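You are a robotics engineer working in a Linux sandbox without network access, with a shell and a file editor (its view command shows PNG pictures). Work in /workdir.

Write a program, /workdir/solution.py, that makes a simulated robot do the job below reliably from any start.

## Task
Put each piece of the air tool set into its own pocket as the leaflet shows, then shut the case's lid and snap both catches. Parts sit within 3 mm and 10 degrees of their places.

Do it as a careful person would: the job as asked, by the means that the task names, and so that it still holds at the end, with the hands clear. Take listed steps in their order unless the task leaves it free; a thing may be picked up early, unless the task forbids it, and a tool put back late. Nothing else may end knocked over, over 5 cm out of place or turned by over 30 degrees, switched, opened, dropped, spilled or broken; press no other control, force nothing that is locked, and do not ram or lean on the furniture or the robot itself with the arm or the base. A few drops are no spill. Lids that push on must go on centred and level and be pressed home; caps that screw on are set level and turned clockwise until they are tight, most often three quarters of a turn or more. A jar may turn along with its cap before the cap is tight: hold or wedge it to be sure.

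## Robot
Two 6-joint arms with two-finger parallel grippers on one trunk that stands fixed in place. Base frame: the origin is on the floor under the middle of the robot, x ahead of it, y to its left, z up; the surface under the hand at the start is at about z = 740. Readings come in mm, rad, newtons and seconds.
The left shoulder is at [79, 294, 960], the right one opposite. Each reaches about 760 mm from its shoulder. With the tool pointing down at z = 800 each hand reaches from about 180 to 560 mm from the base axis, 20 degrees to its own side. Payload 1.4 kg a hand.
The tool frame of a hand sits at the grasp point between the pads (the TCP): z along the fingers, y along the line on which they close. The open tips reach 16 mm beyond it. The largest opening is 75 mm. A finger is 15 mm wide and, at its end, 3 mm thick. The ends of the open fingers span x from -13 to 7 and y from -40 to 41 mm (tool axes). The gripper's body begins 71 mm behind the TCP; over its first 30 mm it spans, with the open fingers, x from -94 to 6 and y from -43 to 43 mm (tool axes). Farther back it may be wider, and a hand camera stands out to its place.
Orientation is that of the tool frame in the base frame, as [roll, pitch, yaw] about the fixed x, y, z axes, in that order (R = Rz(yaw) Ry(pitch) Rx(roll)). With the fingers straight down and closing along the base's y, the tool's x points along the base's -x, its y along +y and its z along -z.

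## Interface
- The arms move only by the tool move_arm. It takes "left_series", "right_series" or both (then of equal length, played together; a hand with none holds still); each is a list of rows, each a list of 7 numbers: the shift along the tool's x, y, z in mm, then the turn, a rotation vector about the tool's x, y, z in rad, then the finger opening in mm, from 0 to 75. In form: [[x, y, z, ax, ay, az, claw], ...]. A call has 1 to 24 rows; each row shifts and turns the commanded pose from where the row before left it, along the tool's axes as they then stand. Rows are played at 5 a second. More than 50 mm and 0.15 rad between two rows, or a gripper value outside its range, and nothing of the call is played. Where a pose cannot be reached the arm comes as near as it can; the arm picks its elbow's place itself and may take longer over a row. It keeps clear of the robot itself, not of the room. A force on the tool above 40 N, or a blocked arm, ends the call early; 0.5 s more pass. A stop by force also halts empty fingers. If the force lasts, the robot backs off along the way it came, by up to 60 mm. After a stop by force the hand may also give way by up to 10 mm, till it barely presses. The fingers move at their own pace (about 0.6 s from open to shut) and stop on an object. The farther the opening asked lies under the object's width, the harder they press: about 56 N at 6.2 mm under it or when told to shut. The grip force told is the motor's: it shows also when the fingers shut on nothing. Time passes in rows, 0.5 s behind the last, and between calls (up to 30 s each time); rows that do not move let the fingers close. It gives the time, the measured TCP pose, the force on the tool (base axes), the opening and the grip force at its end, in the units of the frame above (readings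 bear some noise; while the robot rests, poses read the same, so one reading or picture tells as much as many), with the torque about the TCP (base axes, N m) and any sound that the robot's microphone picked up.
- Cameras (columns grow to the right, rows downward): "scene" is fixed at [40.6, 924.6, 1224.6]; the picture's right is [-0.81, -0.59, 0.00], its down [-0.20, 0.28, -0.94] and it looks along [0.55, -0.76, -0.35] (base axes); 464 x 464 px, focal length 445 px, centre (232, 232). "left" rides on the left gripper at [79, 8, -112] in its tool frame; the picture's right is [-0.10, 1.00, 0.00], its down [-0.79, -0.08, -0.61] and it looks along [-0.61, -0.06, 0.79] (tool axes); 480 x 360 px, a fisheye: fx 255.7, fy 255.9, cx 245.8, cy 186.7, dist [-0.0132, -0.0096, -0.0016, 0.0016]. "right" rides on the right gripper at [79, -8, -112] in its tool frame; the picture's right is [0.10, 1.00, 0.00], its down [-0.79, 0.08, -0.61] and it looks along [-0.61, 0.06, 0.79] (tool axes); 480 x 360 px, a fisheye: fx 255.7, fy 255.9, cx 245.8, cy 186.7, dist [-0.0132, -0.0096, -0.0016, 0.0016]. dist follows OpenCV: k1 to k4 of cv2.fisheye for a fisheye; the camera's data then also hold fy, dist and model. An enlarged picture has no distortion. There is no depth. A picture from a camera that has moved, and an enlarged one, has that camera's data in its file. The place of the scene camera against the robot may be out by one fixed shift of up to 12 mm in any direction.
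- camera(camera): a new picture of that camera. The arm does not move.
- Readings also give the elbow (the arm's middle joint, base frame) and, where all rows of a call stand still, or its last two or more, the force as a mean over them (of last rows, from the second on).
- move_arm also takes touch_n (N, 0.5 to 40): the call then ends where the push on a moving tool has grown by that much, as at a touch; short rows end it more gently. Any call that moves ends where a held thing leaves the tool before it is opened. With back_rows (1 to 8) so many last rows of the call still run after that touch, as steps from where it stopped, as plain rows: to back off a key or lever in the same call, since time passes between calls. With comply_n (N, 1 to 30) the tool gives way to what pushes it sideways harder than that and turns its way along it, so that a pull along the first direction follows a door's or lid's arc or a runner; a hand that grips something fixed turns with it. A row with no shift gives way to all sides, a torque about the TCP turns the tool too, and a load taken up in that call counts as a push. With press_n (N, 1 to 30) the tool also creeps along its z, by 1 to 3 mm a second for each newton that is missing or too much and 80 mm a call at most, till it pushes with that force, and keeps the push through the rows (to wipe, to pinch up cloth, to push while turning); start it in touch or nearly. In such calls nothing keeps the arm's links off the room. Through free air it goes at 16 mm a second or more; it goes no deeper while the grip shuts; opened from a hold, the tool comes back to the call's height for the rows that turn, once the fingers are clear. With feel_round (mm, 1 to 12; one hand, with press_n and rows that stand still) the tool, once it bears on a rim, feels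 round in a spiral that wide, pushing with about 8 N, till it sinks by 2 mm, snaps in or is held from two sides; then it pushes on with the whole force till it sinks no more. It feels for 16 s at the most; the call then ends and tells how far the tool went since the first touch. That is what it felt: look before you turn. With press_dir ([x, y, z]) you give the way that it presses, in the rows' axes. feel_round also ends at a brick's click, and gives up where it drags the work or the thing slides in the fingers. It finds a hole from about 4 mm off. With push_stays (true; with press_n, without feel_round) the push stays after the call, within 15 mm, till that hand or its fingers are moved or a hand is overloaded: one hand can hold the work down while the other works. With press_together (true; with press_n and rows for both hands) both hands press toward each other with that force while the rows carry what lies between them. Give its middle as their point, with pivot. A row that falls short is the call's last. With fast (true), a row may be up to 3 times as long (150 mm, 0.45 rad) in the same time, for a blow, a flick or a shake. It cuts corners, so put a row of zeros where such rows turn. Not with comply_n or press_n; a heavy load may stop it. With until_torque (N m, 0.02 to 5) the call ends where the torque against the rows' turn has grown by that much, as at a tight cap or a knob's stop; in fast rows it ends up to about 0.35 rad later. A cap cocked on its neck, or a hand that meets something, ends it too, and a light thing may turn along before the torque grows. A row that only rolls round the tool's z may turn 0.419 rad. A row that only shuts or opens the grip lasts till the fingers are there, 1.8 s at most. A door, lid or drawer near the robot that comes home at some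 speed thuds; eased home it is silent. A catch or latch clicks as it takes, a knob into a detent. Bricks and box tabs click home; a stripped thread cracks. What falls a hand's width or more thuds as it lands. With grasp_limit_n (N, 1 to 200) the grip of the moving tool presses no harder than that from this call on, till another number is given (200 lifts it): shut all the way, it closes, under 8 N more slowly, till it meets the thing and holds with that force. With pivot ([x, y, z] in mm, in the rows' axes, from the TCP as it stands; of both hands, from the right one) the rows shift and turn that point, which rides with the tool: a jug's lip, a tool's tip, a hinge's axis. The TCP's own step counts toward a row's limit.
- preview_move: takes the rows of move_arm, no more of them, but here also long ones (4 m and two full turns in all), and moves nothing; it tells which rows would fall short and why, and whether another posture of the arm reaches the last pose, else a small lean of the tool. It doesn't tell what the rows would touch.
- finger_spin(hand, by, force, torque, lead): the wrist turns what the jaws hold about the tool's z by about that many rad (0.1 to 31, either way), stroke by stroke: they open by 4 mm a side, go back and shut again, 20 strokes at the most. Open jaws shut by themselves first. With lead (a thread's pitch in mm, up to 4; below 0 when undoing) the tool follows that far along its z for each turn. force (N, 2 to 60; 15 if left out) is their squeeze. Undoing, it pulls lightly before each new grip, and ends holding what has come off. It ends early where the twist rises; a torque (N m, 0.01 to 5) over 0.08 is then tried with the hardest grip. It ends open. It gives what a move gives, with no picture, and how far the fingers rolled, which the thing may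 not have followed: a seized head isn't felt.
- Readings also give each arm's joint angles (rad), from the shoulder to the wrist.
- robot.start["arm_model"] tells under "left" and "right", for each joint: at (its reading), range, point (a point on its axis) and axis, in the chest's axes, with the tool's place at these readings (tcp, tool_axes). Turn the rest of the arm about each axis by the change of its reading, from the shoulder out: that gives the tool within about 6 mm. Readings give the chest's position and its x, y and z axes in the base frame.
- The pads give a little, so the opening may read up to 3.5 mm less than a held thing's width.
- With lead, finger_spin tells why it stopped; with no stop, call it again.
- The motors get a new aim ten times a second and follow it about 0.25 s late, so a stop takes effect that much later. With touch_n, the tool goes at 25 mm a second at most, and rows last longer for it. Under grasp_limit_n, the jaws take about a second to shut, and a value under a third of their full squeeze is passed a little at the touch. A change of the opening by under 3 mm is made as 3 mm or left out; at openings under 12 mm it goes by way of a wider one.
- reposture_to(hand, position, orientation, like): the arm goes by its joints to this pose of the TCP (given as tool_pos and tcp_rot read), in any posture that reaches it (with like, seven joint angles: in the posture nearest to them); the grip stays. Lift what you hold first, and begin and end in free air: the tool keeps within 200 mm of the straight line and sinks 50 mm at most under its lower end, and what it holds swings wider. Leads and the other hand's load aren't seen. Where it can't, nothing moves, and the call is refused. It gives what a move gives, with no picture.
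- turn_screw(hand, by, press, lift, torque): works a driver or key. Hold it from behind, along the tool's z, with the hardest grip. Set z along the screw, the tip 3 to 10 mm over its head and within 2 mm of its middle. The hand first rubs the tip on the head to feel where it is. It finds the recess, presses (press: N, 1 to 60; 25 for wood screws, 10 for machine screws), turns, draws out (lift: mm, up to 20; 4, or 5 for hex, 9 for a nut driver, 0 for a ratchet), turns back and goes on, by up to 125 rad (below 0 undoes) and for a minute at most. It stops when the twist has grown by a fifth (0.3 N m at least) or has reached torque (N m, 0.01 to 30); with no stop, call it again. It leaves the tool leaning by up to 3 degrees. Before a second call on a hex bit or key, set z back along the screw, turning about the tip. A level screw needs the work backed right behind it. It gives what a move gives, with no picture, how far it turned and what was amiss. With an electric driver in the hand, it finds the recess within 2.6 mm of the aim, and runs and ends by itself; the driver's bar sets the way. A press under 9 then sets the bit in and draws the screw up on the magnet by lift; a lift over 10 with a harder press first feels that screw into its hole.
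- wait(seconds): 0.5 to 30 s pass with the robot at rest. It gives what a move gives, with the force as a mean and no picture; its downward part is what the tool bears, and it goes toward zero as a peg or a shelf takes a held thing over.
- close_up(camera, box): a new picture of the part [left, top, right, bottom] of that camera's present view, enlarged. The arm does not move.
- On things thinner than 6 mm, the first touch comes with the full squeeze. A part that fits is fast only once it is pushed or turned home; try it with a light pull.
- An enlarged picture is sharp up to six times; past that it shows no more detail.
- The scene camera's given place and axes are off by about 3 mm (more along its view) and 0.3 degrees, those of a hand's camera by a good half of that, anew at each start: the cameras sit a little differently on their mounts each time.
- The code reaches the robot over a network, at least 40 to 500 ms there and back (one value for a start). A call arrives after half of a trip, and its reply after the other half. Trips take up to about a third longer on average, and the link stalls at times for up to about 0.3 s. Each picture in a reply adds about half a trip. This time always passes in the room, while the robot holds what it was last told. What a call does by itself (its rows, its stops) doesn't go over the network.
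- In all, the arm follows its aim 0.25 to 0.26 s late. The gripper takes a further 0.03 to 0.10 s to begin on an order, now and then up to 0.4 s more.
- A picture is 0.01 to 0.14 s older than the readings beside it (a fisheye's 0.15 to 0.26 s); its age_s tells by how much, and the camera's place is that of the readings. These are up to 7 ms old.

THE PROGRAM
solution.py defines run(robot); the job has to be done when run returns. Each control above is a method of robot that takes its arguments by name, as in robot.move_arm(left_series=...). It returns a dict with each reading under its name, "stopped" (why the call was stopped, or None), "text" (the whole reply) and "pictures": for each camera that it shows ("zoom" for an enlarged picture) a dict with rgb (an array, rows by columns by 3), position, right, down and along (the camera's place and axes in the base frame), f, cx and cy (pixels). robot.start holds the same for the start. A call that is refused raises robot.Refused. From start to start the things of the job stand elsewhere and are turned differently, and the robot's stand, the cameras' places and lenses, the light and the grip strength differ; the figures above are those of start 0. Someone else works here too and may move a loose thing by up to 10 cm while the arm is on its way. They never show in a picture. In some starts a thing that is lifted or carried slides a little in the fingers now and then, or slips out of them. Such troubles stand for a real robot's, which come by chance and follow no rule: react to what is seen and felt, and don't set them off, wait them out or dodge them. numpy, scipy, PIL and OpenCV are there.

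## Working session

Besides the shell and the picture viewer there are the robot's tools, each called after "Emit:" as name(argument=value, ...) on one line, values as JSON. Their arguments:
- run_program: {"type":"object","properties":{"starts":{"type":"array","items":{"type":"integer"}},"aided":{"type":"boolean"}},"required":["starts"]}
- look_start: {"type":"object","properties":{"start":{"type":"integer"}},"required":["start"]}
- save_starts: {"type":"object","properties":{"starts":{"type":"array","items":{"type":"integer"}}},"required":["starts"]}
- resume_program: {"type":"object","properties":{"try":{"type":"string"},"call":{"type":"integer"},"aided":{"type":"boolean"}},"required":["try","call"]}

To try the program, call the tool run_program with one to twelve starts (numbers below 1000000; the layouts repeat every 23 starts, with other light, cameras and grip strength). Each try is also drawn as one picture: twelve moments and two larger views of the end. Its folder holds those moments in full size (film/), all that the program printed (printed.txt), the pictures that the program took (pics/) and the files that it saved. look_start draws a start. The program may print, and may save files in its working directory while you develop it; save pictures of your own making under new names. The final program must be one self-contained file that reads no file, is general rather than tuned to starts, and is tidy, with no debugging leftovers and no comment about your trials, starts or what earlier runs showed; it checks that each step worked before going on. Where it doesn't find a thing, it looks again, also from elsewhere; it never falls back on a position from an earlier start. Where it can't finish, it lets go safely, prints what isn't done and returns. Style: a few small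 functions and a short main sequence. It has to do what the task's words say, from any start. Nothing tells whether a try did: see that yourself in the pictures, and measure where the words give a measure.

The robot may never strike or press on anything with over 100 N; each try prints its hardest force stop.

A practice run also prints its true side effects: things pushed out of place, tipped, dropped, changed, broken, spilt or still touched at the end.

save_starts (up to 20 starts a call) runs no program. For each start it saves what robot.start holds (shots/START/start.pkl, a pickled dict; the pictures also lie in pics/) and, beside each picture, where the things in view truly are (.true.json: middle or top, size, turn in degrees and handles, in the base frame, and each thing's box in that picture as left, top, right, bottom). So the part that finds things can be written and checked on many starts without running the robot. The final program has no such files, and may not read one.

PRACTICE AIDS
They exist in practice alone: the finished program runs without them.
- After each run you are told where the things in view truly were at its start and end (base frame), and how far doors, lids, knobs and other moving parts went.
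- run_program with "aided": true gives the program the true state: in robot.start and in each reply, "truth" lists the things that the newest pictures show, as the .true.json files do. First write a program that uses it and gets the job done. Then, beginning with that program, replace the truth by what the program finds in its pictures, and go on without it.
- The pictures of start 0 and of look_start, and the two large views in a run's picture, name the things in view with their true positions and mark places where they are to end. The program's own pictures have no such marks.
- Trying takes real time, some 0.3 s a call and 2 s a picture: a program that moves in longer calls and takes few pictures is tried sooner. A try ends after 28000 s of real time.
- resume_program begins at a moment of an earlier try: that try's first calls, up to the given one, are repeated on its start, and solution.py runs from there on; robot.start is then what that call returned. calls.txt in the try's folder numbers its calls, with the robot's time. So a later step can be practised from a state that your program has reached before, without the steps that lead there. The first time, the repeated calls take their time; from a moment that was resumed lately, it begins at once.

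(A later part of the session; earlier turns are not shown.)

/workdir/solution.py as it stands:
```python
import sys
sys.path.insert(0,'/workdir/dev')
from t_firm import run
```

```bash
cd /workdir; cat src/e_plan.py src/f_find.py src/g_grasp.py
```

```text
# ---------------------------------------------------------------- the workplace, and ways through it

@dataclass
class Site:
    """What is known of the workplace."""
    arms: list
    case: np.ndarray = None
    home: np.ndarray = None     # where the case stood at first
    lid: float = LID_OPEN
    holder: Arm = None      # the arm that holds the lid
    loose: list = field(default_factory=list)
    packed: list = field(default_factory=list)
    standing: list = field(default_factory=list)    # spots where the table is known to bear

    def other(self, arm):
        return self.arms[arm is self.arms[0]]

    def free_arms(self):
        return [arm for arm in self.arms if arm is not self.holder]

    def counts(self):
        """How many of each kind are still to lie about."""
        taken = [part.kind for part in self.packed + [arm.load for arm in self.arms] if part]
        return {kind: len(kind.seats) - taken.count(kind) for kind in KINDS}

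    def move_case(self, case):
        self.case = case
        for part in self.packed:
            part.pose = case @ part.seat

    def tab_pose(self, angle):
        """The tool pose that pinches the ends of the lid's tab, so that it can pivot between the pads."""
        shut = np.interp(self.case[0, 3], (410, 490), (-20, -50))       # steeper where the robot's body is near
        pitch = np.interp(angle, (0, 15, 70, LID_OPEN), (shut, shut - 8, -70, -78))
        return hand(apply(self.case @ lid_frame(angle), TAB), heading(self.case), pitch) @ pose((1, 0, -11))

    def boxes(self, arm, skip=()):
        """What the arm has to keep off, as (inverse pose, middle, half size). skip may hold parts, 'table' and 'idle arm'."""
        near = arm.inverse(hand((320, 100 * arm.sign, 790), 0, -35))
        body = arm.forward(near) @ inv(arm.forward(arm.motors_for(near)))    # the robot guards it by its readings
        lid, other = self.case @ lid_frame(self.lid), self.other(arm)
        boxes = [(body, (-200, -400, 0), (166, 400, 850)), (body, (-200, -400, 0), (30, 400, 1100)),
                 (body, (-200, 225, 0), (125, 375, 1020)), (body, (-200, -375, 0), (125, -225, 1020)),
                 (self.case, (-87, -142, -FOAM_HEIGHT), (96, 142, 0)),
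                 (lid, LID.low, LID.high), (lid, (-199, -26, 11), (-177, 26, 19))]
        boxes += [(self.case @ catch, *box) for catch in CATCHES
                  for box in (((-33, -16, 0), (0, 16, 24)), ((-6, -21, -9), (6, 21, 6)))]
        if 'table' not in skip:
            boxes += [(pose(), (-999, -999, 0), (1999, 999, TABLE))]
        if 'idle arm' not in skip or other is self.holder:
            elbow, wrist, tool = other.frames(other.inverse(self.tab_pose(self.lid)) if other is self.holder else other.q)
            boxes += [(elbow, (-60, -50, -50), (290, 50, 105)), (wrist, (-50, -45, -115), (100, 45, 45)),
                      (tool, (-100, -55, -200), (105, 55, -60)), (tool, (-60, -50, -60), (8, 50, 16))]
        for part in self.loose + self.packed:
            if part not in skip:
                boxes += [(part.pose, *box) for box in part.kind.boxes]
        frames, lows, highs = map(np.array, zip(*boxes))
        return inv(frames), (lows + highs) / 2, (highs - lows) / 2


def gap_to(boxes, points, radii=0):
    """The least distance from balls to boxes; below zero where they overlap."""
    frames, middles, halves = boxes
    centre = (points.min(0) + points.max(0)) / 2
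    rough = np.max(abs(frames[:, :3, :3] @ centre + frames[:, :3, 3] - middles) - halves, 1)
    least, reach = 99.0, np.max(norm(points - centre, axis=1) + radii)
    for i in np.argsort(rough):
        if rough[i] - reach < least:
            out = abs(apply(frames[i], points) - middles[i]) - halves[i]
            least = min(least, np.min(norm(np.maximum(out, 0), axis=1) + np.minimum(out.max(1), 0) - radii))
    return least


def clearance(arm, q, boxes, gap, load=None):
    """Room round the arm and its load (points in the tool frame), with more asked for the bulky links."""
    elbow, wrist, tool = arm.frames(q)
    forearm = apply(elbow, [(x, 0, 60) for x in range(40, 250, 40)])
    room = min(gap_to(boxes, apply(tool, np.vstack(both_fingers(FINGER_SKIN, gap)))), gap_to(boxes, forearm, 48),
               gap_to(boxes, apply(tool, PALM_SKIN), 3), gap_to(boxes, apply(wrist, WRIST_SKIN), 6))
    return room if load is None else min(room, gap_to(boxes, apply(tool, load)))


def stride(a, b):
    return norm((a - b) * LEVER)


def sidestep(arm, q, toward, chance):
    """Random joint angles near a posture, mostly above it and nearer to the shoulder and to another posture."""
    T, size = arm.forward(q), chance.uniform(15, 110)
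    shift = size * (0.8 * Z + 0.3 * unit(arm.base - T[:3, 3]) + chance.normal(0, 0.45, 3))
    q = arm.inverse(pose(shift) @ T @ pose(turn=chance.normal(0, size / 1500, 3)))
    return np.clip(q + (toward - q) * chance.uniform() ** 4 / 2, JOINT_RANGE[:, 0] + 0.1, JOINT_RANGE[:, 1] - 0.1)


def route(site, arm, goal, margin):
    """A free way to joint angles, or None. The room kept grows from what each end has up to the margin."""
    boxes, chance = site.boxes(arm), np.random.default_rng(0)
    load = apply(arm.grip, arm.load.kind.skin) if arm.load else None
    room = lambda q: clearance(arm, q, boxes, max(arm.gap, arm.opening), load)
    ends = [(q, room(q) - 1) for q in (arm.q, goal)]
    safe = lambda q: room(q) >= min(margin, *(spare + margin / 250 * stride(q, end) for end, spare in ends))
    free = lambda a, b: all(map(safe, chance.permutation(np.linspace(a, b, int(stride(a, b) / margin) + 3))))
    trees, way = ([[arm.q]], [[goal]]), [arm.q, goal]
    for count in range(0 if free(*way) else 500):
        tree, other = trees[count % 2], trees[1 - count % 2]
        branch = tree[int(len(tree) * chance.uniform() ** 0.7)]
        q = sidestep(arm, branch[-1], other[0][0], chance)
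        if free(branch[-1], q):
            tree.append(branch + [q])
            nearest = sorted(other, key=lambda twig: stride(twig[-1], q) + chance.uniform(0, 200))[0]
            if free(q, nearest[-1]):
                way = (tree[-1] + nearest[::-1])[::-1 if count % 2 else 1]
                break
        way = None
    for skip in (3, 2, 1, 1) if way else ():
        for i in range(len(way) - skip - 2, -1, -1):
            if i + skip + 1 < len(way) and free(way[i], way[i + skip + 1]):
                del way[i + 1:i + skip + 1]
    return way and way[1:]


def check(stopped):
    if stopped:
        raise Trouble(f'an arm was stopped: {stopped}')


def park_pose(arm):
    return hand((190, 500 * arm.sign, 1000), 50 * arm.sign, -12)


def park(site, arm):
    if arm is not site.holder and distance(arm.tool, park_pose(arm)) > 60:
        travel(site, arm, park_pose(arm), park_other=False)


def travel(site, arm, T, park_other=True):
    """Take the tool to a pose through free air, with the other arm out of the way."""
    if park_other:
        park(site, site.other(arm))
    for margin, pace in ((25, 35), (10, 15)):
        path = route(site, arm, arm.inverse(T), margin)
        if path:
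            check(arm.follow(path, pace, still=1))
            arm.command = arm.command + 0.25 * (arm.q - path[-1])       # the command is never read, only inferred
            return
    raise Trouble(f'no free way for the {arm.side} arm')


def viewpoint(arm, point, yaw, pitch, range_):
    """A tool pose from which the camera sees a point at that range, clear of the fingers."""
    T = hand((0, 0, 0), yaw, pitch)
    return pose(point - apply(T, arm.mount[:3, 3] + range_ * unit(np.array([-0.3, 0, 1])))) @ T


def can_stand(site, arm, T, margin):
    q = arm.inverse(T)
    return arm.room(q) > 0.06 and clearance(arm, q, site.boxes(arm, ['idle arm']), 75) > margin


def stand(site, arm, point, yaw, pitch, range_):
    """A viewpoint as near to the one asked for as the arm can take."""
    straight = azimuth(arm, point)
    yaws = *np.linspace(yaw, straight, 4), *(straight + turn for turn in (25, -25, 50, -50))
    for margin, yaw, lean, more in itertools.product((30, 12), yaws, (0, 8, 16, 30), (0, 60, 120)):
        T = viewpoint(arm, point, yaw, pitch - lean, range_ + more)
        if can_stand(site, arm, T, margin):
            return T
    raise Trouble(f'the {arm.side} hand finds no place to look from')


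def azimuth(arm, point):
    return np.degrees(np.arctan2(point[1] - arm.base[1], point[0] - arm.base[0]))


# ---------------------------------------------------------------- finding the case and calibrating on it

def search_case(site):
    """Look for the case from where the hands are, then from other places."""
    for spot in (None, (450, 0), (450, 200), (450, -200)):
        for arm in site.arms:
            if spot:
                arm.follow([arm.inverse(hand((300, spot[1] / 2 + 220 * arm.sign, 1040), -25 * arm.sign, -15))])
            view = arm.look()
            rough = spot_case(view, pose((480, 0, TABLE + FOAM_HEIGHT)), (220, 280), range(-24, 25, 4),
                              (0.88, 0.94, 1, 1.06, 1.12))
            case, met = fit_case(view, rough, (12, 8, 5, 3, 2, 1.5, 1))
            if met > 0.7:
                return levelled(case)
    raise Trouble('the case was not found')


def relocate_case(site, arm):
    """Look at the case from above and note where it now stands and whether its lid is open."""
    for turn, pitch, range_ in ((0, -10, 360), (30, -20, 420), (-20, 0, 320)):
        middle = site.case[:3, 3]
        travel(site, arm, stand(site, arm, middle, azimuth(arm, middle) + turn * arm.sign, pitch, range_))
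        for radius, reach in ((165, 15), (300, 130)):
            view = arm.look(middle, radius)
            rough = spot_case(view, site.case, (reach, reach), range(-reach // 12 * 3, reach // 4 + 3, 3), [1])
            view.screens += [(part.kind.shape, rough @ part.seat) for part in site.packed]
            case, met = fit_case(view, rough, (6, 4, 2, 1, 0.7))
            lid = LID_OPEN if met > 0.35 and foam_brightness(view, case) > 1.05 else 0
            if met > (0.65 if lid else 0.35):
                site.lid = lid
                return site.move_case(levelled(case))
    raise Trouble('the case was not found again')


def levelled(case):
    return pose((*case[:2, 3], TABLE + FOAM_HEIGHT)) @ turned(Z, heading(case))


def solve_errors(site, sightings):
    """Fit both arms' errors and the case's place to sightings: (arm, its bent angles, its camera in the case).

    Gives the sightings that agree with the fit.
    """
    spread = np.tile(np.r_[np.radians([2] * 6), 1.2, 1.2, 3, np.radians([0.25] * 3)], 2)
    first = site.case

    def misses(x):
        site.arms[0].errors, site.arms[1].errors = (x[:24] * spread).reshape(2, 12)
        site.case = first @ pose((x[24], x[25], 0), Z * x[26] / 100)
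        steps = [twist(inv(arm.forward(bent + arm.errors[:6])) @ site.case @ camera @ inv(arm.mount))
                 for arm, bent, camera in sightings]
        return np.r_[np.ravel(np.array(steps) * (2, 2, 2, 450, 450, 450)), x[:24], x[24:] / 30]

    start = np.r_[np.ravel([arm.errors for arm in site.arms]) / spread, 0, 0, 0]
    left = misses(least_squares(misses, start, loss='soft_l1', f_scale=2, max_nfev=15).x)
    return [sighting for sighting, miss in zip(sightings, left[:-27].reshape(-1, 6)) if norm(miss) < 15]


def calibrate(site):
    """Learn where the hands and cameras truly are, from views of the case in many postures."""
    sightings = []
    for arm in site.arms:
        seen = len(sightings)
        for turn, pitch, range_, aside in ((0, -10, 360, 0), (50, -15, 300, 40), (75, 5, 260, -40), (15, -40, 330, -70),
                                           (0, 10, 230, 80), (-45, 0, 250, -50), (-70, -15, 300, 60),
                                           (-20, -35, 250, 0), (25, -15, 210, -60), (0, -25, 440, 0)):
            middle = apply(site.case, (-20, aside * arm.sign, 0))
            stands = (viewpoint(arm, middle, azimuth(arm, middle) + turn * arm.sign * share, pitch - lean, range_)
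                      for share in (1, 0.7, 0.4) for lean in (0, 15, 30))
            T = next((T for T in stands if can_stand(site, arm, T, 45)), None)
            if T is None:
                continue
            travel(site, arm, T)
            view = arm.look(site.case[:3, 3], 165)
            rough = spot_case(view, site.case, (50, 50), (-6, -3, 0, 3, 6), (0.94, 1, 1.06))
            case, met = fit_case(view, rough, (8, 5, 3, 2, 1, 0.7))
            if met > 0.7:
                sightings.append((arm, arm.bent, inv(case) @ view.camera))
                solve_errors(site, sightings)
        if len(sightings) - seen < 4:
            raise Trouble(f'the {arm.side} hand could not be calibrated')
    solve_errors(site, solve_errors(site, sightings))
    site.home = site.case


# ---------------------------------------------------------------- finding the parts

def look_at_table(site, arm, point, radius):
    view = arm.look(np.asarray(point, float), radius)
    view.screens.append((TRAY, site.case))
    return view


def note_parts(site, parts):
    """Enter newly seen parts in place of the older entries that they supersede."""
    older = [old for old in site.loose if not any(overlap(old, new) for new in parts)]
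    for kind, count in site.counts().items():
        seen = [part for part in parts if part.kind is kind]
        others = sorted((part for part in older if part.kind is kind),
                        key=lambda old: -min([norm(old.middle - new.middle) for new in seen], default=0))
        older = [part for part in older if part not in others[max(count - len(seen), 0):]]
    site.loose = older + parts
    site.standing += [part.middle[:2] for part in parts]


def take_in(site, looks):
    """Note the parts in looks, also those that only show through the open lid."""
    parts, behind = recognise(looks, site.counts()), apply(site.case, (190, 0, -14))
    veiled = [(view.unveiled(), behind, 150) for view, centre, reach in looks if norm(centre - behind) < reach + 150]
    note_parts(site, recognise(veiled, site.counts(), parts))


def table_looks(site, arm, aside):
    """Pictures of an arm's side of the table; aside shifts the places looked from."""
    for x, pitch, range_ in ((300, 0, 390), (505, -15, 400), (710, -30, 430)):
        travel(site, arm, stand(site, arm, np.array([x, (330 + aside) * arm.sign, TABLE]), 0, pitch, range_))
        for y in (110, 330, 550):
            centre = np.array([x, y * arm.sign, TABLE + 10])
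            yield look_at_table(site, arm, centre, 160), centre, 165


def survey(site, aside=0):
    take_in(site, [look for arm in site.arms for look in table_looks(site, arm, aside)])


def look_behind(site, arm):
    """Note the parts behind the case, while the lid is down."""
    looks = []
    for y in (90, -90):
        centre = apply(site.case, (200, y, -14))
        travel(site, arm, stand(site, arm, centre, azimuth(arm, centre), -25, 300))
        looks.append((look_at_table(site, arm, centre, 130), centre, 135))
        looks[-1][0].screens.append((LID, site.case @ lid_frame(site.lid)))
    note_parts(site, recognise(looks, site.counts()))


def look_again(site, arm, part):
    """A close look at a loose part and its neighbours. Gives whether it still lies about where it did."""
    kind, radius = part.kind, part.kind.radius + 45
    view = look_at_table(site, arm, part.middle, radius)
    T, met = track(view, kind, part.pose)
    seen = recognise([(view, part.middle, radius)], site.counts())
    there = [other for other in seen if overlap(other, part)]
    if there and there[0].kind is kind:
        turn = heading(inv(there[0].pose) @ part.pose)
        T = there[0].pose @ turned(Z, round(turn / kind.period) * kind.period if kind.period else turn)
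    elif there or met < 0.6:
        site.loose.remove(part)
        take_in(site, [(look_at_table(site, arm, part.middle, 170), part.middle, 170)])
        return False
    part.pose = raised(T, TABLE - T[2, 3])
    note_parts(site, [part] + [other for other in seen if other not in there])
    return True

# ---------------------------------------------------------------- planning a grasp

PINCH = np.array([-2.5, 0, 11])     # the spot between the fingertips that a part is held by, in the tool frame
PITCH_COSTS = {0: 0, -15: 0.3, -28: 1, 15: 1.2, -37: 2, -44: 3, 25: 3, -50: 4, 32: 5,
               **{pitch: -0.5 * pitch - 21.5 for pitch in np.arange(-53, -67, -1.5)}}
EASY = 9                            # the highest cost of a transfer that is fine enough for a pocket


@dataclass(eq=False)
class Grasp:
    arm: Arm
    hold: np.ndarray    # the tool's pose in the part's frame
    width: float
    opening: float
    lift: float         # how far above it the fingertips are well clear of the part


def strain(arm, T):
    """How awkward it is for an arm to go down to a pose; infinite where it cannot."""
    belly = np.min(BULK @ T[2, :3]) + T[2, 3] - TABLE
    if belly < 0.5 or arm.room(q := arm.inverse(T)) < 0.03:
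        return np.inf
    room = min(arm.room(q), arm.room(arm.inverse(raised(T, 58))))
    posture = 4 * max(0.9 - q[2], 0) + 0.3 * (abs(q[5]) + abs(q[4] - np.pi / 2))
    return 0.15 / room + posture + max(9 - belly, 0) if room > 0.03 else np.inf


def grasps(arms, part):
    """The (cost, grasp) within reach for a part where it lies, the easiest first."""
    heights, options = apply(part.pose, part.kind.shape.points)[:, 2], []
    for (frame, width, opening, cost), (pitch, extra) in itertools.product(part.kind.grips, PITCH_COSTS.items()):
        jaws = part.pose @ frame
        for flip in (90, -90) if abs(jaws[2, 0]) < 0.5 else ():
            T = hand(jaws[:3, 3], heading(jaws) + flip, pitch) @ pose(-PINCH)
            tips = max(jaws[2, 3], heights.min() + 3)
            T = raised(T, tips - apply(T, FINGER[0])[:, 2].min())
            options += [(cost + extra + 6 * abs(jaws[2, 0]) + strain(arm, T),
                         Grasp(arm, inv(part.pose) @ T, width, opening, heights.max() - tips + 22)) for arm in arms]
    return sorted((option for option in options if option[0] < np.inf), key=lambda option: option[0])


def can_lower(site, part, grasp, place, margin):
    """Whether the hand is clear of everything on its way down to the part at a place."""
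    arm, T, boxes = grasp.arm, place @ grasp.hold, site.boxes(grasp.arm, [part, 'idle arm', 'table'])
    return all(clearance(arm, arm.inverse(raised(T, up)), boxes, grasp.opening) > need
               for up, need in ((0, margin), (12, margin + 2), (grasp.lift, margin + 6)))


def can_take(site, part, grasp, margin=2):
    fingers = apply(grasp.hold, np.vstack(both_fingers(FINGER_SKIN, grasp.opening)))
    return part.kind.shape.apart(fingers) > 2 and can_lower(site, part, grasp, part.pose, margin)


def best_place(site, part, grasp, places, limit=np.inf, suits=lambda place: True):
    """The easiest (cost, place) under the limit at which a grasp can put a part down, or None."""
    options = [(extra + 1.5 * strain(grasp.arm, place @ grasp.hold), place) for extra, place in places]
    options = sorted((option for option in options if option[0] < limit), key=lambda option: option[0])
    return next((o for o in options if can_lower(site, part, grasp, o[1], 0.5) and suits(o[1])), None)


def best_transfer(site, part, arms, choose, limit=np.inf):
    """The easiest grasp for which choose(grasp, limit) finds a place, or None."""
    best = None
    for cost, grasp in grasps(arms, part):
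        option = cost + 0.5 < limit and can_take(site, part, grasp) and choose(grasp, limit - cost)
        if option:
            best, limit = grasp, cost + option[0] - 0.5
    return best


def lowest_tip(T, gap):
    return apply(T, np.vstack(both_fingers(FINGER[0], gap)))[:, 2].min()


def pocket_places(site, part, grasp):
    """The poses of a part as deep in a free pocket of its kind as the fingers can take it."""
    kind = part.kind
    seat = next(s for s in kind.seats if not any(p.kind is kind and distance(p.seat, s) < 9 for p in site.packed))
    tips = lowest_tip(grasp.hold, grasp.opening)
    seat = raised(site.case @ seat, max(kind.depth + 0.8 - tips, 0))
    return [(0, seat @ turned(Z, yaw)) for yaw in np.arange(0, 360, kind.period or 20) if tips > 3.8]


def pocket_chooser(site, part):
    """For best_transfer: puts the part into its pocket."""
    return lambda grasp, limit: best_place(site, part, grasp, pocket_places(site, part, grasp), limit)


def table_places(site, part, arm):
    """The poses of a part on free spots of the table near an arm."""
    boxes = site.boxes(arm, [part, 'idle arm', 'table'])
    bearing = np.vstack([apply(site.case, TRAY.points)[:, :2], *site.standing])
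    low, high = bearing.min(0) + max(part.kind.radius - 35, 0), bearing.max(0)
    spots = [np.array([x, y * arm.sign, TABLE]) for x in np.arange(max(low[0], 280), 570, 45) for y in range(30, 520, 55)
             if x < high[0] and low[1] < y * arm.sign < high[1]]
    costs = [norm(spot - part.middle) / 200 + 6 * np.exp(-gap_to(boxes, spot[None] + Z * 10, part.kind.radius) / 30)
             for spot in spots]
    places = [(costs[i], pose(spots[i]) @ turned(Z, yaw) @ pose(part.kind.shape.middle * (-1, -1, 0)))
              for i in np.argsort(costs)[:6] for yaw in range(0, 360, 30)]
    return [(cost, place) for cost, place in places if gap_to(boxes, apply(place, part.kind.skin)) > 12]


def table_chooser(site, part, fussy=True):
    """For best_transfer: puts the part on the table; if fussy, only where it is easily packed from."""
    places = {arm: table_places(site, part, arm) for arm in site.arms}
    later = replace(site, lid=LID_OPEN, holder=None, loose=[other for other in site.loose if other is not part])
    known = {}

    def suits(place):
        moved = Part(part.kind, place)
        key = (*moved.middle.round(), round(heading(place)) % (part.kind.period or 1))
        if key not in known:
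            known[key] = not fussy or best_transfer(later, moved, site.arms, pocket_chooser(later, moved), EASY - 2)
        return known[key]

    return lambda grasp, limit: best_place(site, part, grasp, places[grasp.arm], limit, suits)
```

```bash
cd /workdir; cat src/h_handle.py src/i_lid.py src/j_main.py
```

```text
# ---------------------------------------------------------------- picking up and putting down

def regrip_fits(view, arm):
    """Fits of the load to a picture, from ever wilder guesses of how it may have shifted and turned in the jaws."""
    kind, across = arm.load.kind, heading(inv(arm.grip) @ turned(Z, 90))
    turns = [(0, 0, 0)] + [axis * angle for axis in (Y, Z) for angle in (-0.2, 0.2, -0.4, 0.4)]
    for shift, turn in itertools.product((0 * X, -5 * X, 5 * X, 5 * Z), turns):
        guess = arm.tool @ pose(PINCH + shift, turn) @ pose(-PINCH) @ arm.grip
        yield fit(view, kind.shape, guess, (0.7, 3, 3, 2, 0.3, 4 if kind.period else 0.1), SPANS, across)


def see_load(arm, border=12, fresh=False):
    """Measure how the part lies in the jaws. Gives the view. A grip that is not fresh is kept unless it shows wrong."""
    part, shape, held, met = arm.load, arm.load.kind.shape, arm.tool @ arm.grip, 0
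    view = arm.look(apply(held, shape.middle), part.kind.radius + border)
    bare = View(view.picture, view.camera, view.screens[:1])
    if not fresh:
        met = fit(bare, shape, held, [0.12] * 6, (1, 0.5))[1]
        slid = fit(bare, shape, held, (0.12, 0.12, 3, 2, 0.3, 0.3), SPANS, heading(inv(arm.grip) @ turned(Z, 90)))
        held, met = slid if slid[1] > met + 0.12 else (held, met)
    if met < 0.6:
        met = max(met + 0.2, 0.5)
        for found in regrip_fits(bare, arm):
            held, met = max((held, met), found, key=lambda entry: entry[1])
            if found[1] > 0.75:
                break
    part.pose, arm.grip = held, inv(arm.tool) @ held
    view.screens[1] = (shape, held)
    return view


def pick(site, part, grasp):
    """From above a part, take it and lift it clear."""
    arm = grasp.arm
    arm.opening = grasp.opening
    arm.line(raised(part.pose @ grasp.hold, grasp.lift - 8), 10, still=1)
    seen, met = track(look_at_table(site, arm, part.middle, part.kind.radius + 20), part.kind, part.pose)
    T = (seen if met > 0.55 else part.pose) @ grasp.hold
    aim = raised(T, arm.sinks)
    if arm.lower(aim, touch_n=18):
        arm.line(raised(T, grasp.lift))
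        raise Trouble(f'the fingers met something on their way to the {part.kind.name}')
    arm.jaws(0, grasp_limit_n=40)
    if not -4 < arm.gap - grasp.width < 8:
        arm.jaws(grasp.opening)
        arm.line(raised(T, grasp.lift))
        raise Trouble(f'the jaws missed the {part.kind.name}')
    site.loose.remove(part)
    arm.load, arm.grasp = part, replace(grasp, width=arm.gap)
    arm.grip = pose((inv(arm.tool) @ aim)[:3, 3] * (1, 0, 1)) @ inv(grasp.hold)
    arm.line(raised(T, 18), 6, still=1)
    see_load(arm, fresh=True)
    arm.sinks += np.clip(0.4 * (part.pose @ grasp.hold - arm.tool)[2, 3], -1, 1)


def fetch(site, part, grasp):
    """Look at a part from close by and pick it up. Gives False where it lies so that the grasp no longer suits."""
    arm = grasp.arm
    for _ in range(2):
        arm.opening = min(grasp.opening + 15, 75)
        travel(site, arm, raised(part.pose @ grasp.hold, grasp.lift))
        if not (look_again(site, arm, part) and strain(arm, part.pose @ grasp.hold) < np.inf
                and can_take(site, part, grasp, -3)):
            return False
        if distance(arm.tool, raised(part.pose @ grasp.hold, grasp.lift)) < 20:
            break
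    pick(site, part, grasp)
    return True


def release(arm):
    """Open the jaws and draw the hand up. Gives the part."""
    part, arm.load, opening = arm.load, None, min(arm.grasp.width + 9, arm.grasp.opening)
    arm.jaws(opening)
    for _ in range(5):
        if arm.gap < opening - 2:       # wedged in a pocket, the fingers would lift the case
            arm.jaws(0)
            arm.nudge(3 * Z)
            arm.jaws(opening)
    arm.line(raised(arm.tool, arm.grasp.lift + 5), 8, still=1)
    return part


def set_down(site, arm, place):
    """Stand the load on the table."""
    travel(site, arm, raised(place @ inv(arm.grip), 20))
    see_load(arm)
    arm.line(raised(place @ inv(arm.grip), -2), 2.5, still=1)
    site.loose.append(Part(release(arm).kind, place))


def sight_case(site, view):
    """The case's pose as the arm that took the picture has to aim at it."""
    view.screens += [(part.kind.shape, part.pose) for part in site.packed]
    case, met = fit_case(view, site.case, (5, 3, 2, 1, 0.7, 0.5))
    if met < 0.6 or distance(case, site.case) > 12:
        raise Trouble('the case is not where it was')
    return case


def press_in(site, arm, place):
    """Look how far the load has sunk, and press on while it gives. Gives the eye, the case and the load's height in it."""
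    shape, last = arm.load.kind.shape, 0
    while True:
        view = arm.look(apply(site.case @ place, shape.middle), arm.load.kind.radius + 50)
        case = sight_case(site, view)
        height = (inv(case) @ arm.tool @ arm.grip)[2, 3]
        if not place[2, 3] + 1.5 < height < last - 1.3:
            return view.eye, case, height
        arm.line(raised(arm.tool, max(place[2, 3] - height - 2, -10)), 2, still=1)
        last = height


def insert(site, arm, place):
    """Set the load into its pocket. Each miss tells how far the joints' friction and the eye for depth mislead."""
    kind, place, bias = arm.load.kind, inv(site.case) @ place, np.zeros(6)
    depth = -place[2, 3]
    enough = max(0.7 * depth, 3 + kind.radius / 70)     # a long part can sink some way with one end on the rim
    travel(site, arm, raised(site.case @ place @ inv(arm.grip), depth + 15))
    for attempt in range(14):
        goal = place @ pose((*circle(min(attempt // 3, 2.5), sides=5)[2 * attempt % 5], 0))     # later ones feel round
        aim = sight_case(site, see_load(arm, 50)) @ goal @ pose(bias[:3], bias[3:]) @ inv(arm.grip)
        arm.follow([arm.inverse(raised(aim, depth + up)) for up in (9, -min(depth + 3, 7))], 2, still=1)
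        eye, case, height = press_in(site, arm, place)
        if height < 0.1 * attempt - enough:
            break
        if height > -2.3:       # it bears on the foam, so its true height is nil
            foot = arm.tool @ arm.grip
            arm.grip = inv(arm.tool) @ pose(0.7 * np.clip(height, -1.3, 1.5) * unit(foot[:3, 3] - eye)) @ foot
        bias -= 0.4 * np.clip(twist(inv(case @ goal) @ arm.tool @ arm.grip), -2.5, 2.5) * (1, 1, 0, 0, 0, 1)
        arm.line(raised(arm.tool, 16 - min(height, 0)), 6, still=1)
    else:
        raise Trouble(f'the {kind.name} does not go into its pocket')
    for step in range(8):       # the fingers have to open above the foam
        short = 1.5 - lowest_tip(inv(case) @ arm.tool, arm.gap)
        if short > 1.3:
            arm.nudge(Z * min(short, 2)) if step else arm.line(raised(arm.tool, short), 1.5, still=1)
    part = release(arm)
    part.seat = raised(place, depth - kind.depth)
    part.pose = site.case @ part.seat
    site.packed.append(part)


def is_seated(site, arm, part):
    """Whether a packed part shows where it belongs, from where the hand is."""
    view = arm.look(part.middle, part.kind.radius + 50)
    case = sight_case(site, view)
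    view.screens = [screen for screen in view.screens if screen[1] is not part.pose] + [(TRAY, case)]
    slack = (1, 1, 0.005, 0.01, 0.01, 1 if part.kind.period else 0.01)
    seen, met = fit(view, part.kind.shape, case @ part.seat, slack, (2, 1.2, 0.8, 0.5))
    return met > 0.6 and distance(seen, case @ part.seat) < 2.2

# ---------------------------------------------------------------- the lid and its catches

TAB_PINCH = 12      # newtons, light enough for the tab to pivot


def lid_strain(site, arm):
    """How awkward it is for an arm to swing the lid by its tab; infinite where it cannot."""
    room = min(arm.room(arm.inverse(site.tab_pose(angle))) for angle in np.linspace(0, LID_OPEN, 10))
    return 1 / room if room > 0.02 else np.inf


def take_lid(site, arm):
    arm.opening = 75
    relocate_case(site, arm)
    T = site.tab_pose(site.lid)
    travel(site, arm, T @ pose(Z * -35))
    arm.line(T, 6)
    arm.jaws(0, grasp_limit_n=TAB_PINCH)
    if abs(arm.gap - TAB_WIDTH) > 4:
        arm.jaws(75)
        arm.line(T @ pose(Z * -35), 8)
        raise Trouble('the jaws missed the tab of the lid')
    site.holder = arm


def swing_lid(site, angle, pace=12):
    arm, angles = site.holder, np.linspace(site.lid, angle, 15)
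    park(site, site.other(arm))
    stopped = arm.follow([arm.inverse(site.tab_pose(a)) for a in angles[1:]], pace, still=1)
    site.lid = max(min(angles, key=lambda a: distance(site.tab_pose(a), arm.tool)) if stopped else angle, 0)
    check(stopped)


def draw_case(site, way):
    """Slide the case toward the robot by the tab of its lowered lid."""
    site.holder.jaws(0, grasp_limit_n=40)
    site.move_case(site.case @ pose(X * -way))
    check(site.holder.line(site.tab_pose(site.lid), 4, still=1, grasp_limit_n=40))
    site.holder.jaws(0, grasp_limit_n=TAB_PINCH)


def can_draw(site, arm, way):
    """Whether an arm can still work the lid with the case drawn that far, and nothing lies in the way."""
    cases = [site.case @ pose(X * -step) for step in range(way, 0, -10)]
    return not way or (distance(cases[0], site.home) < 40
                       and lid_strain(replace(site, case=cases[0]), arm) < np.inf and all(
        TRAY.apart(apply(inv(case) @ part.pose, part.kind.skin)) > 3 for case in cases for part in site.loose))


def leave_lid(site):
    arm, site.holder = site.holder, None
    arm.jaws(75)
    arm.line(arm.tool @ pose(Z * -35) if site.lid else pose((-10, 0, 45)) @ arm.tool, 8)


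def open_lid(site):
    swing_lid(site, LID_OPEN)
    leave_lid(site)


def shut_lid(site):
    take_lid(site, min(site.arms, key=lambda arm: lid_strain(site, arm)))
    swing_lid(site, 8)
    swing_lid(site, -2.5, 2.5)
    leave_lid(site)


def snap(site, arm, catch):
    """Push a catch's lever up and home with the flat of the shut fingers."""
    relocate_case(site, arm)
    if site.lid:
        raise Trouble('the lid is not shut')
    fingers = turned(Y, -np.interp(site.case[0, 3], (410, 460), (28, 38))) @ hand((0, 0, 0), -90 * arm.sign)
    at = lambda x, z: site.case @ catch @ pose((x, 0, z)) @ fingers @ pose((1, 0, -16))
    arm.jaws(0)
    travel(site, arm, at(-45, 40))
    arm.lower(at(-45, 7))
    arm.follow([arm.inverse(at(x, z)) for x, z in ((-28, 8), (-17, 14), (-4, 21))], 4, still=2)
    for _ in range(4):
        if not arm.clicked:
            arm.nudge(4 * site.case[:3, 0])
    snapped = arm.clicked
    arm.line(at(-30, 55), 8)
    arm.opening = 75
    if not snapped:
        raise Trouble('a catch did not click')

# ---------------------------------------------------------------- the job

def to_pocket(site, part):
    return best_transfer(site, part, site.free_arms(), pocket_chooser(site, part), EASY)


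def to_table(site, part, fussy):
    return best_transfer(site, part, site.free_arms(), table_chooser(site, part, fussy))


def put_away(site, arm, for_pocket):
    """Put the load into its pocket if that is wanted and can be done, else on the table."""
    part, grasp = arm.load, replace(arm.grasp, hold=inv(arm.grip))
    option = for_pocket and pocket_chooser(site, part)(grasp, np.inf)
    if option:
        insert(site, arm, option[1])
        arm.jaws(75)
        return is_seated(site, arm, part)
    option = table_chooser(site, part)(grasp, np.inf) or table_chooser(site, part, False)(grasp, np.inf)
    if not option:
        raise Trouble(f'no place to put the {part.kind.name} down')
    set_down(site, arm, option[1])


def within_reach(site, part):
    return any(can_take(site, part, grasp) for _, grasp in grasps(site.free_arms(), part))


def fetch_from_behind(site, part):
    """With the lid lowered by one hand, let the other bring out the part and all others that the lid is in the way of."""
    holders = sorted(site.arms, key=lambda arm: lid_strain(site, arm))
    for (angle, way), fussy, holder in itertools.product(((15, 0), (2, 0), (2, 20), (2, 35)), (True, False), holders):
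        trial = replace(site, case=site.case @ pose(X * -way), lid=angle, holder=holder)
        if can_draw(site, holder, way) and to_table(trial, part, fussy):
            blocked = [part] + [other for other in site.loose if other is not part and not within_reach(site, other)]
            take_lid(site, holder)
            swing_lid(site, angle)
            if way:
                draw_case(site, way)
            for other in blocked * 2:
                grasp = other in site.loose and to_table(site, other, fussy)
                if grasp and fetch(site, other, grasp):
                    put_away(site, grasp.arm, False)
            open_lid(site)
            return relocate_case(site, holder)
    shoulder = min((arm.base for arm in site.arms), key=lambda base: norm(base - part.middle))
    part.pose = pose(6 * unit((shoulder - part.middle) * (1, 1, 0))) @ part.pose    # from close by it may look nearer


def peek(site):
    take_lid(site, min(site.arms, key=lambda arm: lid_strain(site, arm)))
    swing_lid(site, 15)
    look_behind(site, site.other(site.holder))
    open_lid(site)


def search(site, kind):
    for step in (lambda: survey(site, -150), lambda: peek(site), lambda: survey(site, 100), lambda: survey(site)):
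        step()
        if any(part.kind is kind for part in site.loose):
            return
    raise RuntimeError(f'the {kind.name} was not found')


def advance(site, kind):
    """Bring a part of the kind into its pocket, or one step nearer to it."""
    parts = [part for part in site.loose if part.kind is kind]
    if not parts:
        return search(site, kind)
    for way, part in itertools.product(('pocket', 'good spot', 'any spot'), parts):
        grasp = to_pocket(site, part) if way == 'pocket' else to_table(site, part, way == 'good spot')
        if grasp:
            return fetch(site, part, grasp) and put_away(site, grasp.arm, way == 'pocket')
    fetch_from_behind(site, parts[0])


def pack(site, kind):
    for _ in range(6 * len(kind.seats)):
        if site.counts()[kind]:
            advance(site, kind)
    if site.counts()[kind]:
        raise Trouble(f'the {kind.name} cannot be brought to its pocket')


def recover(site):
    """Get the hands clear and empty, the case's place known and, while there is more to pack, the lid open."""
    if site.holder and site.holder.gap < TAB_WIDTH - 6:
        leave_lid(site)
        site.lid = LID_OPEN
    for arm in site.free_arms():
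        if arm.tool[2, 3] < TABLE + 120:
            arm.line(raised(arm.tool, 50), 8)
    if not site.holder:
        relocate_case(site, min(site.arms, key=lambda arm: distance(arm.tool, site.case)))
    for arm in site.arms:
        if arm.load:
            put_away(site, arm, False)
    if not site.holder and not site.lid and any(site.counts().values()):
        take_lid(site, min(site.arms, key=lambda arm: lid_strain(site, arm)))
    if site.holder:
        open_lid(site)


def insist(site, step, *args):
    """Do a step, trying again after trouble."""
    for attempt in range(6):
        try:
            if attempt:
                recover(site)
            return step(site, *args)
        except Trouble as trouble:
            print(f'Setback: {trouble}.')
    raise Trouble('too many setbacks')


def run(robot):
    site = Site([Arm(robot, side) for side in ('left', 'right')])
    site.case = search_case(site)
    calibrate(site)
    survey(site)
    for kind in KINDS:
        insist(site, pack, kind)
    insist(site, shut_lid)
    for arm, catch in zip(site.arms, CATCHES):
        insist(site, snap, arm, catch)
    for arm in site.arms:
        park(site, arm)
```

```bash
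cd /workdir; cat build.py; ls dev tmp runs; cat dev/hook.py; cat dev/t_full.py; cat dev/t_drop.py
```

```text
"""build.py final | build.py dev NAME (runs dev/NAME.py:run with logging)"""
import sys,glob
src=''.join(open(f).read() for f in sorted(glob.glob('/workdir/src/*.py'))).rstrip()+'\n'
open('/workdir/dev/main.py','w').write(src)
if len(sys.argv)>1 and sys.argv[1]=='final': open('/workdir/solution.py','w').write(src)
elif len(sys.argv)>2:
    open('/workdir/solution.py','w').write(f"import sys\nsys.path.insert(0,'/workdir/dev')\nfrom {sys.argv[2]} import run\n")
print(src.count('\n'),'lines')
dev:
__pycache__
calib.py
casefit.py
data.py
det.py
ed.py
fake.py
hook.py
lib.py
main.py
mc.py
offline.py
rep.py
shapefit.py
t_a.py
t_catch.py
t_data.py
t_drop.py
t_feel.py
t_firm.py
t_fric.py
t_full.py
t_lid.py
t_probe.py
t_settle.py
t_str.py

runs:
002_start1
004_start0
005_start0
006_start0
006_start3
007_start0
008_start3
009_start0
010_start0
011_start0
012_start0
013_start12
013_start16
013_start19
013_start2
014_start0
015_start0
016_start0
017_start0
018_start0
019_start0
020_start0
021_start0
022_start0
023_start0
024_start2
024_start4
024_start5
025_start01
025_start02
025_start16
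025_start22
025_start4
025_start5
025_start7
025_start9
026_start0
027_start1
027_start16
027_start2
027_start22
027_start4
027_start7
028_start1
029_start1
029_start12
029_start16
029_start19
029_start21
029_start22
030_start1
030_start13
030_start14
030_start16
030_start19
030_start21
031_start0
031_start15
031_start4
031_start6
031_start7
031_start8
032_start8

tmp:
R.pkl
a.png
b.png
c1.py
c2.py
c3.py
c4.py
c5.py
c6.py
c7.py
c8.py
c9.py
cal0.pkl
case1.py
case2.py
case3.py
d1.py
d10.py
d11.py
d12.py
d13.py
d2.py
d3.py
d4.py
d5.py
d6.py
d7.py
d8.py
d9.py
dr.py
e1.py
e2.py
e3.py
e4.py
e5.py
e6.py
errs.pkl
f1.py
f1.txt
f2.txt
fits.pkl
fr.pkl
kin.pkl
kin1.py
kin2.py
kin3.py
lags.py
lay.py
lay2.py
m.py
m1.py
m2.py
m3.py
mc1.txt
mc2.txt
mont.py
mv.py
o1
o1.txt
o2
o2.txt
ortho.npy
plot.py
polys0.pkl
prof
route15.pkl
route2.pkl
route4.pkl
route5.pkl
s1.py
s2.py
s3.py
sceneC.pkl
show.py
t.py
truth.py
v.py
"""dev-only logging round main"""
import sys,pickle,time,traceback; sys.path.insert(0,'/workdir/dev')
import numpy as np, main
from numpy.linalg import inv,norm
np.set_printoptions(precision=1,suppress=True,linewidth=200)
LOG=[]; F=None; STATE={}
def say(*a,show=False):
    global F
    if F is None: F=open('notes.txt','w')
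    s=' '.join(f'{v:.2f}' if isinstance(v,(float,np.floating)) else str(v) for v in a)
    F.write(f"[{STATE.get('n',0)}] {s}\n"); F.flush()
    if show: print(s)
class Spy:
    def __init__(s,robot): s._r=robot; s.start=robot.start; s.Refused=robot.Refused; STATE.update(n=0,pic=0,last=robot.start); LOG.append(dict(kind='start',start=robot.start))
    def __getattr__(s,name):
        f=getattr(s._r,name)
        def g(**kw):
            r=f(**kw); STATE['n']+=1
            if r.get('pictures'): STATE['pic']+=1
            if name in('move_arm','reposture_to','wait'):
                STATE['last']=r
                LOG.append(dict(kind='move',n=STATE['n'],kw=kw,r={k:v for k,v in r.items() if k!='pictures'}))
                extra=[l for l in r['text'].split('\n') if not l.startswith(('time','left_','right_','chest','left joints','right joints'))]
                if extra or r['stopped']: say('   reply:',r['stopped'],extra)
            if r.get('truth'): STATE['truth']=r['truth']
            return r
        return g
_look=main.Arm.look
def look(self,*a,**k):
    v=_look(self,*a,**k); v.pic=STATE['pic']
    LOG.append(dict(kind='look',n=STATE['n'],pic=v.pic,side=self.side,camera=v.camera,tool=self.tool,gap=self.gap,motors=self.motors,command=self.command,play=self.play,errors=self.errors,
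        picture={k:x for k,x in v.picture.items() if k!='rgb'},truth=STATE.get('truth'),tag=STATE.get('tag') or sys._getframe(1).f_code.co_name,load=(self.load.kind.name,self.grip) if self.load else None))
    return v
main.Arm.look=look
def scene(robot,box=None):
    r=robot.camera(camera='scene') if box is None else robot.close_up(camera='scene',box=box)
    return r['pictures']['scene' if box is None else 'zoom']
def scene_at(robot,point,radius):
    if 'scene' not in STATE: STATE['scene']=robot.start.get('pictures',{}).get('scene') or scene(robot)
    p=STATE['scene']; v=main.View(p,main.camera_pose(p)); c=v.project(np.array(point,float)); h=max(20,p['f']*radius/np.linalg.norm(point-v.eye))
    c=np.clip(c,h,464-h); return scene(robot,[int(x) for x in np.r_[c-h,c+h]])
def wrap(fn):
    def run(robot):
        t=time.time()
        try: fn(Spy(robot))
        except Exception: s=traceback.format_exc(); say(s); print(s.strip().split("\n")[-1][:200])
        finally:
            pickle.dump(LOG,open('log.pkl','wb')); say('real',time.time()-t,'cpu',time.process_time(),'calls',STATE['n'],'pics',STATE['pic'],show=True)
    return run

import copy,os,glob
def checkpoint(site,name):
    robots=[a.robot for a in site.arms]
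    for a in site.arms: a.robot=None
    pickle.dump((site,STATE['n']),open(f'ck_{name}.pkl','wb'))
    for a,r in zip(site.arms,robots): a.robot=r
    say('checkpoint',name,STATE['n'])
def restore(robot,run,name):
    site,n=pickle.load(open(sorted(glob.glob(f'/workdir/runs/{run}*/ck_{name}.pkl'),key=len)[0],'rb')); STATE['n']=n
    for a in site.arms: a.robot=robot; a.sinks=getattr(a,'sinks',1.0)
    if site.home is None: site.home=site.case
    for p in site.loose+site.packed+[a.load for a in site.arms if a.load]: p.kind=next(k for k in main.KINDS if k.name==p.kind.name)
    return site

def trace(name,fmt,before=None):
    if not hasattr(main,name): return
    f=getattr(main,name)
    def g(*a,**k):
        if before: before(*a,**k)
        r=f(*a,**k)
        if fmt: fmt(r,*a,**k)
        return r
    setattr(main,name,g)
deg=np.degrees
def tw(T): t=main.twist(T); return np.r_[t[:3],deg(t[3:])]
def truth(name,near=None):
    ts=[t for t in STATE.get('truth') or [] if name in t['name']]
    return min(ts,key=lambda t:0 if near is None else norm(np.array(t['centre'])-near)) if ts else None
def true_in_case(part):
    c=truth('air tool case') or STATE.get('truecase'); STATE['truecase']=c; t=truth(part.kind.name,part.middle)
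    if not(c and t): return ''
    return f"TRUE {np.array(t['centre'])-c['centre']-[0,0,12]} yaw {t['yaw']+90:.0f} tilt {t['tilt']} case {c['centre'][:2]} {c['yaw']}"
_fit=main.fit
def fit(view,shape,guess,*a,**k):
    T,m=_fit(view,shape,guess,*a,**k); name=next((x.name for x in main.KINDS if x.shape is shape),'case' if shape is None else 'other')
    LOG.append(dict(kind='fit',n=STATE['n'],pic=STATE['pic'],name=name,T=T,guess=guess,met=m,caller=sys._getframe(1).f_code.co_name)); STATE['met']=float(m); STATE['fits']=STATE.get('fits',[])+[m]; return T,m
main.fit=fit
def _b(arm,*a,**k):
    STATE['fits']=[]
    if k.get('fresh'): STATE['nom']=arm.grip
trace('see_load',lambda r,arm,*a,**k: say('  load pic',STATE['pic'],'met',float(max(STATE['fits'])),'n',len(STATE['fits']),'gap',arm.gap,'grip',tw(arm.grip@STATE.get('hold',np.eye(4)))),_b)
def _sp(r,site,view):
    arm=next((a for a in site.arms if a.load),None)
    if not arm or 'place' not in STATE: return
    place=STATE['place']; P=inv(r)@arm.tool@arm.grip; m=tw(inv(place)@P)
    say('    case met',STATE['met'],'miss',m,'z',P[2,3],'znom',(inv(r)@arm.tool@STATE['nom'])[2,3],'mid',main.apply(P,arm.load.kind.shape.middle),true_in_case(arm.load)[:48])
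trace('sight_case',_sp)
def _ins(site,arm,place): STATE['place']=inv(site.case)@place; T=place@inv(arm.grip); say(' INSERT yaw',round(main.heading(T@main.turned(main.Z,180))),'pitch',round(main.tilt(T))-180,'q',arm.inverse(T).round(2).tolist(),'z',STATE['place'][2,3])
trace('insert',None,_ins)
trace('set_down',None,lambda site,grasp,place: say(' SET DOWN',place[:2,3],main.heading(place)))
def _pick(site,part,grasp):
    STATE['hold']=grasp.hold; T=part.pose@grasp.hold
    say('PICK',part.kind.name,grasp.arm.side,part.middle,'z0',part.pose[2,3]-740,'yaw',round(main.heading(T@main.turned(main.Z,180))),'pitch',round(main.tilt(T))-180,'w',grasp.width,'t',STATE['last'].get('time'))
trace('pick',None,_pick)
trace('look_again',lambda r,site,arm,part: say('  again pic',STATE['pic'],part.kind.name,r and (part.middle-STATE['was'][0],round(main.heading(part.pose)-STATE['was'][1]))),lambda site,arm,part: STATE.update(was=(part.middle,main.heading(part.pose))))

def _seat(r,site,arm,part):
    f=LOG[-1]; say('  SEATED' if r else '  NOT SEATED','pic',STATE['pic'],part.kind.name,'met',float(f['met']),tw(inv(f['guess'])@f['T'])[[0,1,5]],'mid',main.apply(part.seat,part.kind.shape.middle),true_in_case(part)[:48])
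trace('is_seated',_seat)
trace('survey',lambda r,site,*a,**k: say('SURVEY pic',STATE['pic'],a,k,'missing',[(x.name,n-sum(p.kind is x for p in site.loose)) for x,n in site.counts().items() if n>sum(p.kind is x for p in site.loose)]))
trace('relocate_case',lambda r,site,arm: say('RELOCATE pic',STATE['pic'],arm.side,'met',STATE['met'],site.case[:2,3],main.heading(site.case)))
trace('swing_lid',None,lambda site,a,*_: say('SWING',site.holder.side,site.lid,a,'gap',site.holder.gap))
trace('snap',lambda r,*a: say('SNAPPED'))
def _ck(name):
    def f(site,*a,**k):
        STATE['site']=site; checkpoint(site,str(STATE['n']))
    return f
trace('advance',None,_ck('a')); trace('recover',None,_ck('r')); trace('shut_lid',None,_ck('s'))
main.print=lambda *a: say('>>',*a,show=True)
from hook import *
run=wrap(main.run)
"""dataset: let parts go in mid-path and photograph where they come to rest"""
from hook import *
from main import *
import main
def go(robot):
    key=tuple(np.round(robot.start['left_tool_pos'])); 
    site=Site([Arm(robot,s) for s in('left','right')]); site.case=search_case(site); calibrate(site); main.survey(site)
    rng=np.random.default_rng(int(abs(site.case[:2,3]).sum()*100)); D=[]
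    fake={}
    for kind in KINDS:
        for part in [p for p in site.loose if p.kind is kind]:
          try:
            grasp=main.to_pocket(site,part); direct=bool(grasp); grasp=grasp or main.to_table(site,part,False)
            if not grasp or not main.fetch(site,part,grasp): continue
            arm=grasp.arm
            if direct and rng.uniform()<0.3: main.put_away(site,arm,True); continue
            g=replace(arm.grasp,hold=inv(arm.grip)); o=pocket_chooser(site,part)(g,np.inf)
            T=raised((o[1] if o else site.case@kind.seats[0])@inv(arm.grip),kind.depth+15)
            if arm.room(arm.inverse(T))<0.03: T=raised(arm.tool,60)
            park(site,site.other(arm)); path=route(site,arm,arm.inverse(T),25); path=[arm.q]+path
            fine=np.vstack([np.linspace(a,b,max(2,int(stride(a,b)/12)),endpoint=False) for a,b in zip(path,path[1:])]+path[-1:])
            k=int(len(fine)*rng.uniform(.1,1)); arm.follow(list(fine[1:k+1])); arm.load=None; at=arm.tool[:3,3].copy()
            arm.opening=min(arm.gap+12,75); arm.follow(list(fine[k:k+6])); arm.jaws(75); arm.line(raised(arm.tool,40),8); robot.wait(seconds=2)
            main.travel(site,arm,stand(site,arm,np.r_[at[:2],TABLE],azimuth(arm,at),-10,360)); STATE['tag']='wide'; arm.look()
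            others=[p.middle for p in site.loose+site.packed+list(fake.values()) if p.kind is kind]
            off=site.case[:3,3]-np.r_[(STATE.get('truecase') or truth('air tool case'))['centre'][:2],764]
            STATE['truecase']=STATE.get('truecase') or truth('air tool case')
            ts=[t for t in STATE['truth'] if kind.name.split()[-1] in t['name'] and kind.name.split()[0] in t['name']]
            ts=[t for t in ts if all(norm(np.array(t['centre'])+off-m)>28 for m in others)]
            if not ts: say('DROP',kind.name,'not seen',at); continue
            t=min(ts,key=lambda t:norm(t['centre']-at)); P=np.array(t['centre'])+off; pics=[]
            f=Part(kind,pose(P-kind.shape.middle)); fake[part]=f
            for turn,pitch,r,rad in((0,-5,280,130),(0,-5,230,kind.radius+45),(45*arm.sign,-30,230,kind.radius+45),(-45*arm.sign,-30,230,kind.radius+45)):
                aim=P+(np.r_[rng.normal(0,35,2),0] if rad==130 else 0)
                main.travel(site,arm,stand(site,arm,aim,azimuth(arm,aim)+turn,pitch,r)); STATE['tag']='drop'; arm.look(aim,rad); pics.append((STATE['pic'],aim,rad))
            STATE['tag']=None
            D.append(dict(kind=kind.name,truth=t,P=P,at=at,pics=pics,case=site.case,known=[(p.kind.name,p.pose) for p in site.loose+site.packed],fallen=[(p.kind.name,p.middle) for p in fake.values() if p is not f]))
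            say('DROP',kind.name,'h',round(at[2]-740),'moved',round(norm((P-at)[:2])),'case',apply(inv(site.case),P).round(),'tilt',t['tilt'],'z',t['foot_top_z'])
            pickle.dump(D,open('drops.pkl','wb'))
            if t['centre'][2]>700: site.loose.append(f)
          except Trouble as e:
            say('!!',e); STATE['tag']=None
            try: main.recover(site)
            except Trouble as e: say('!!!',e); return
run=wrap(go)
```

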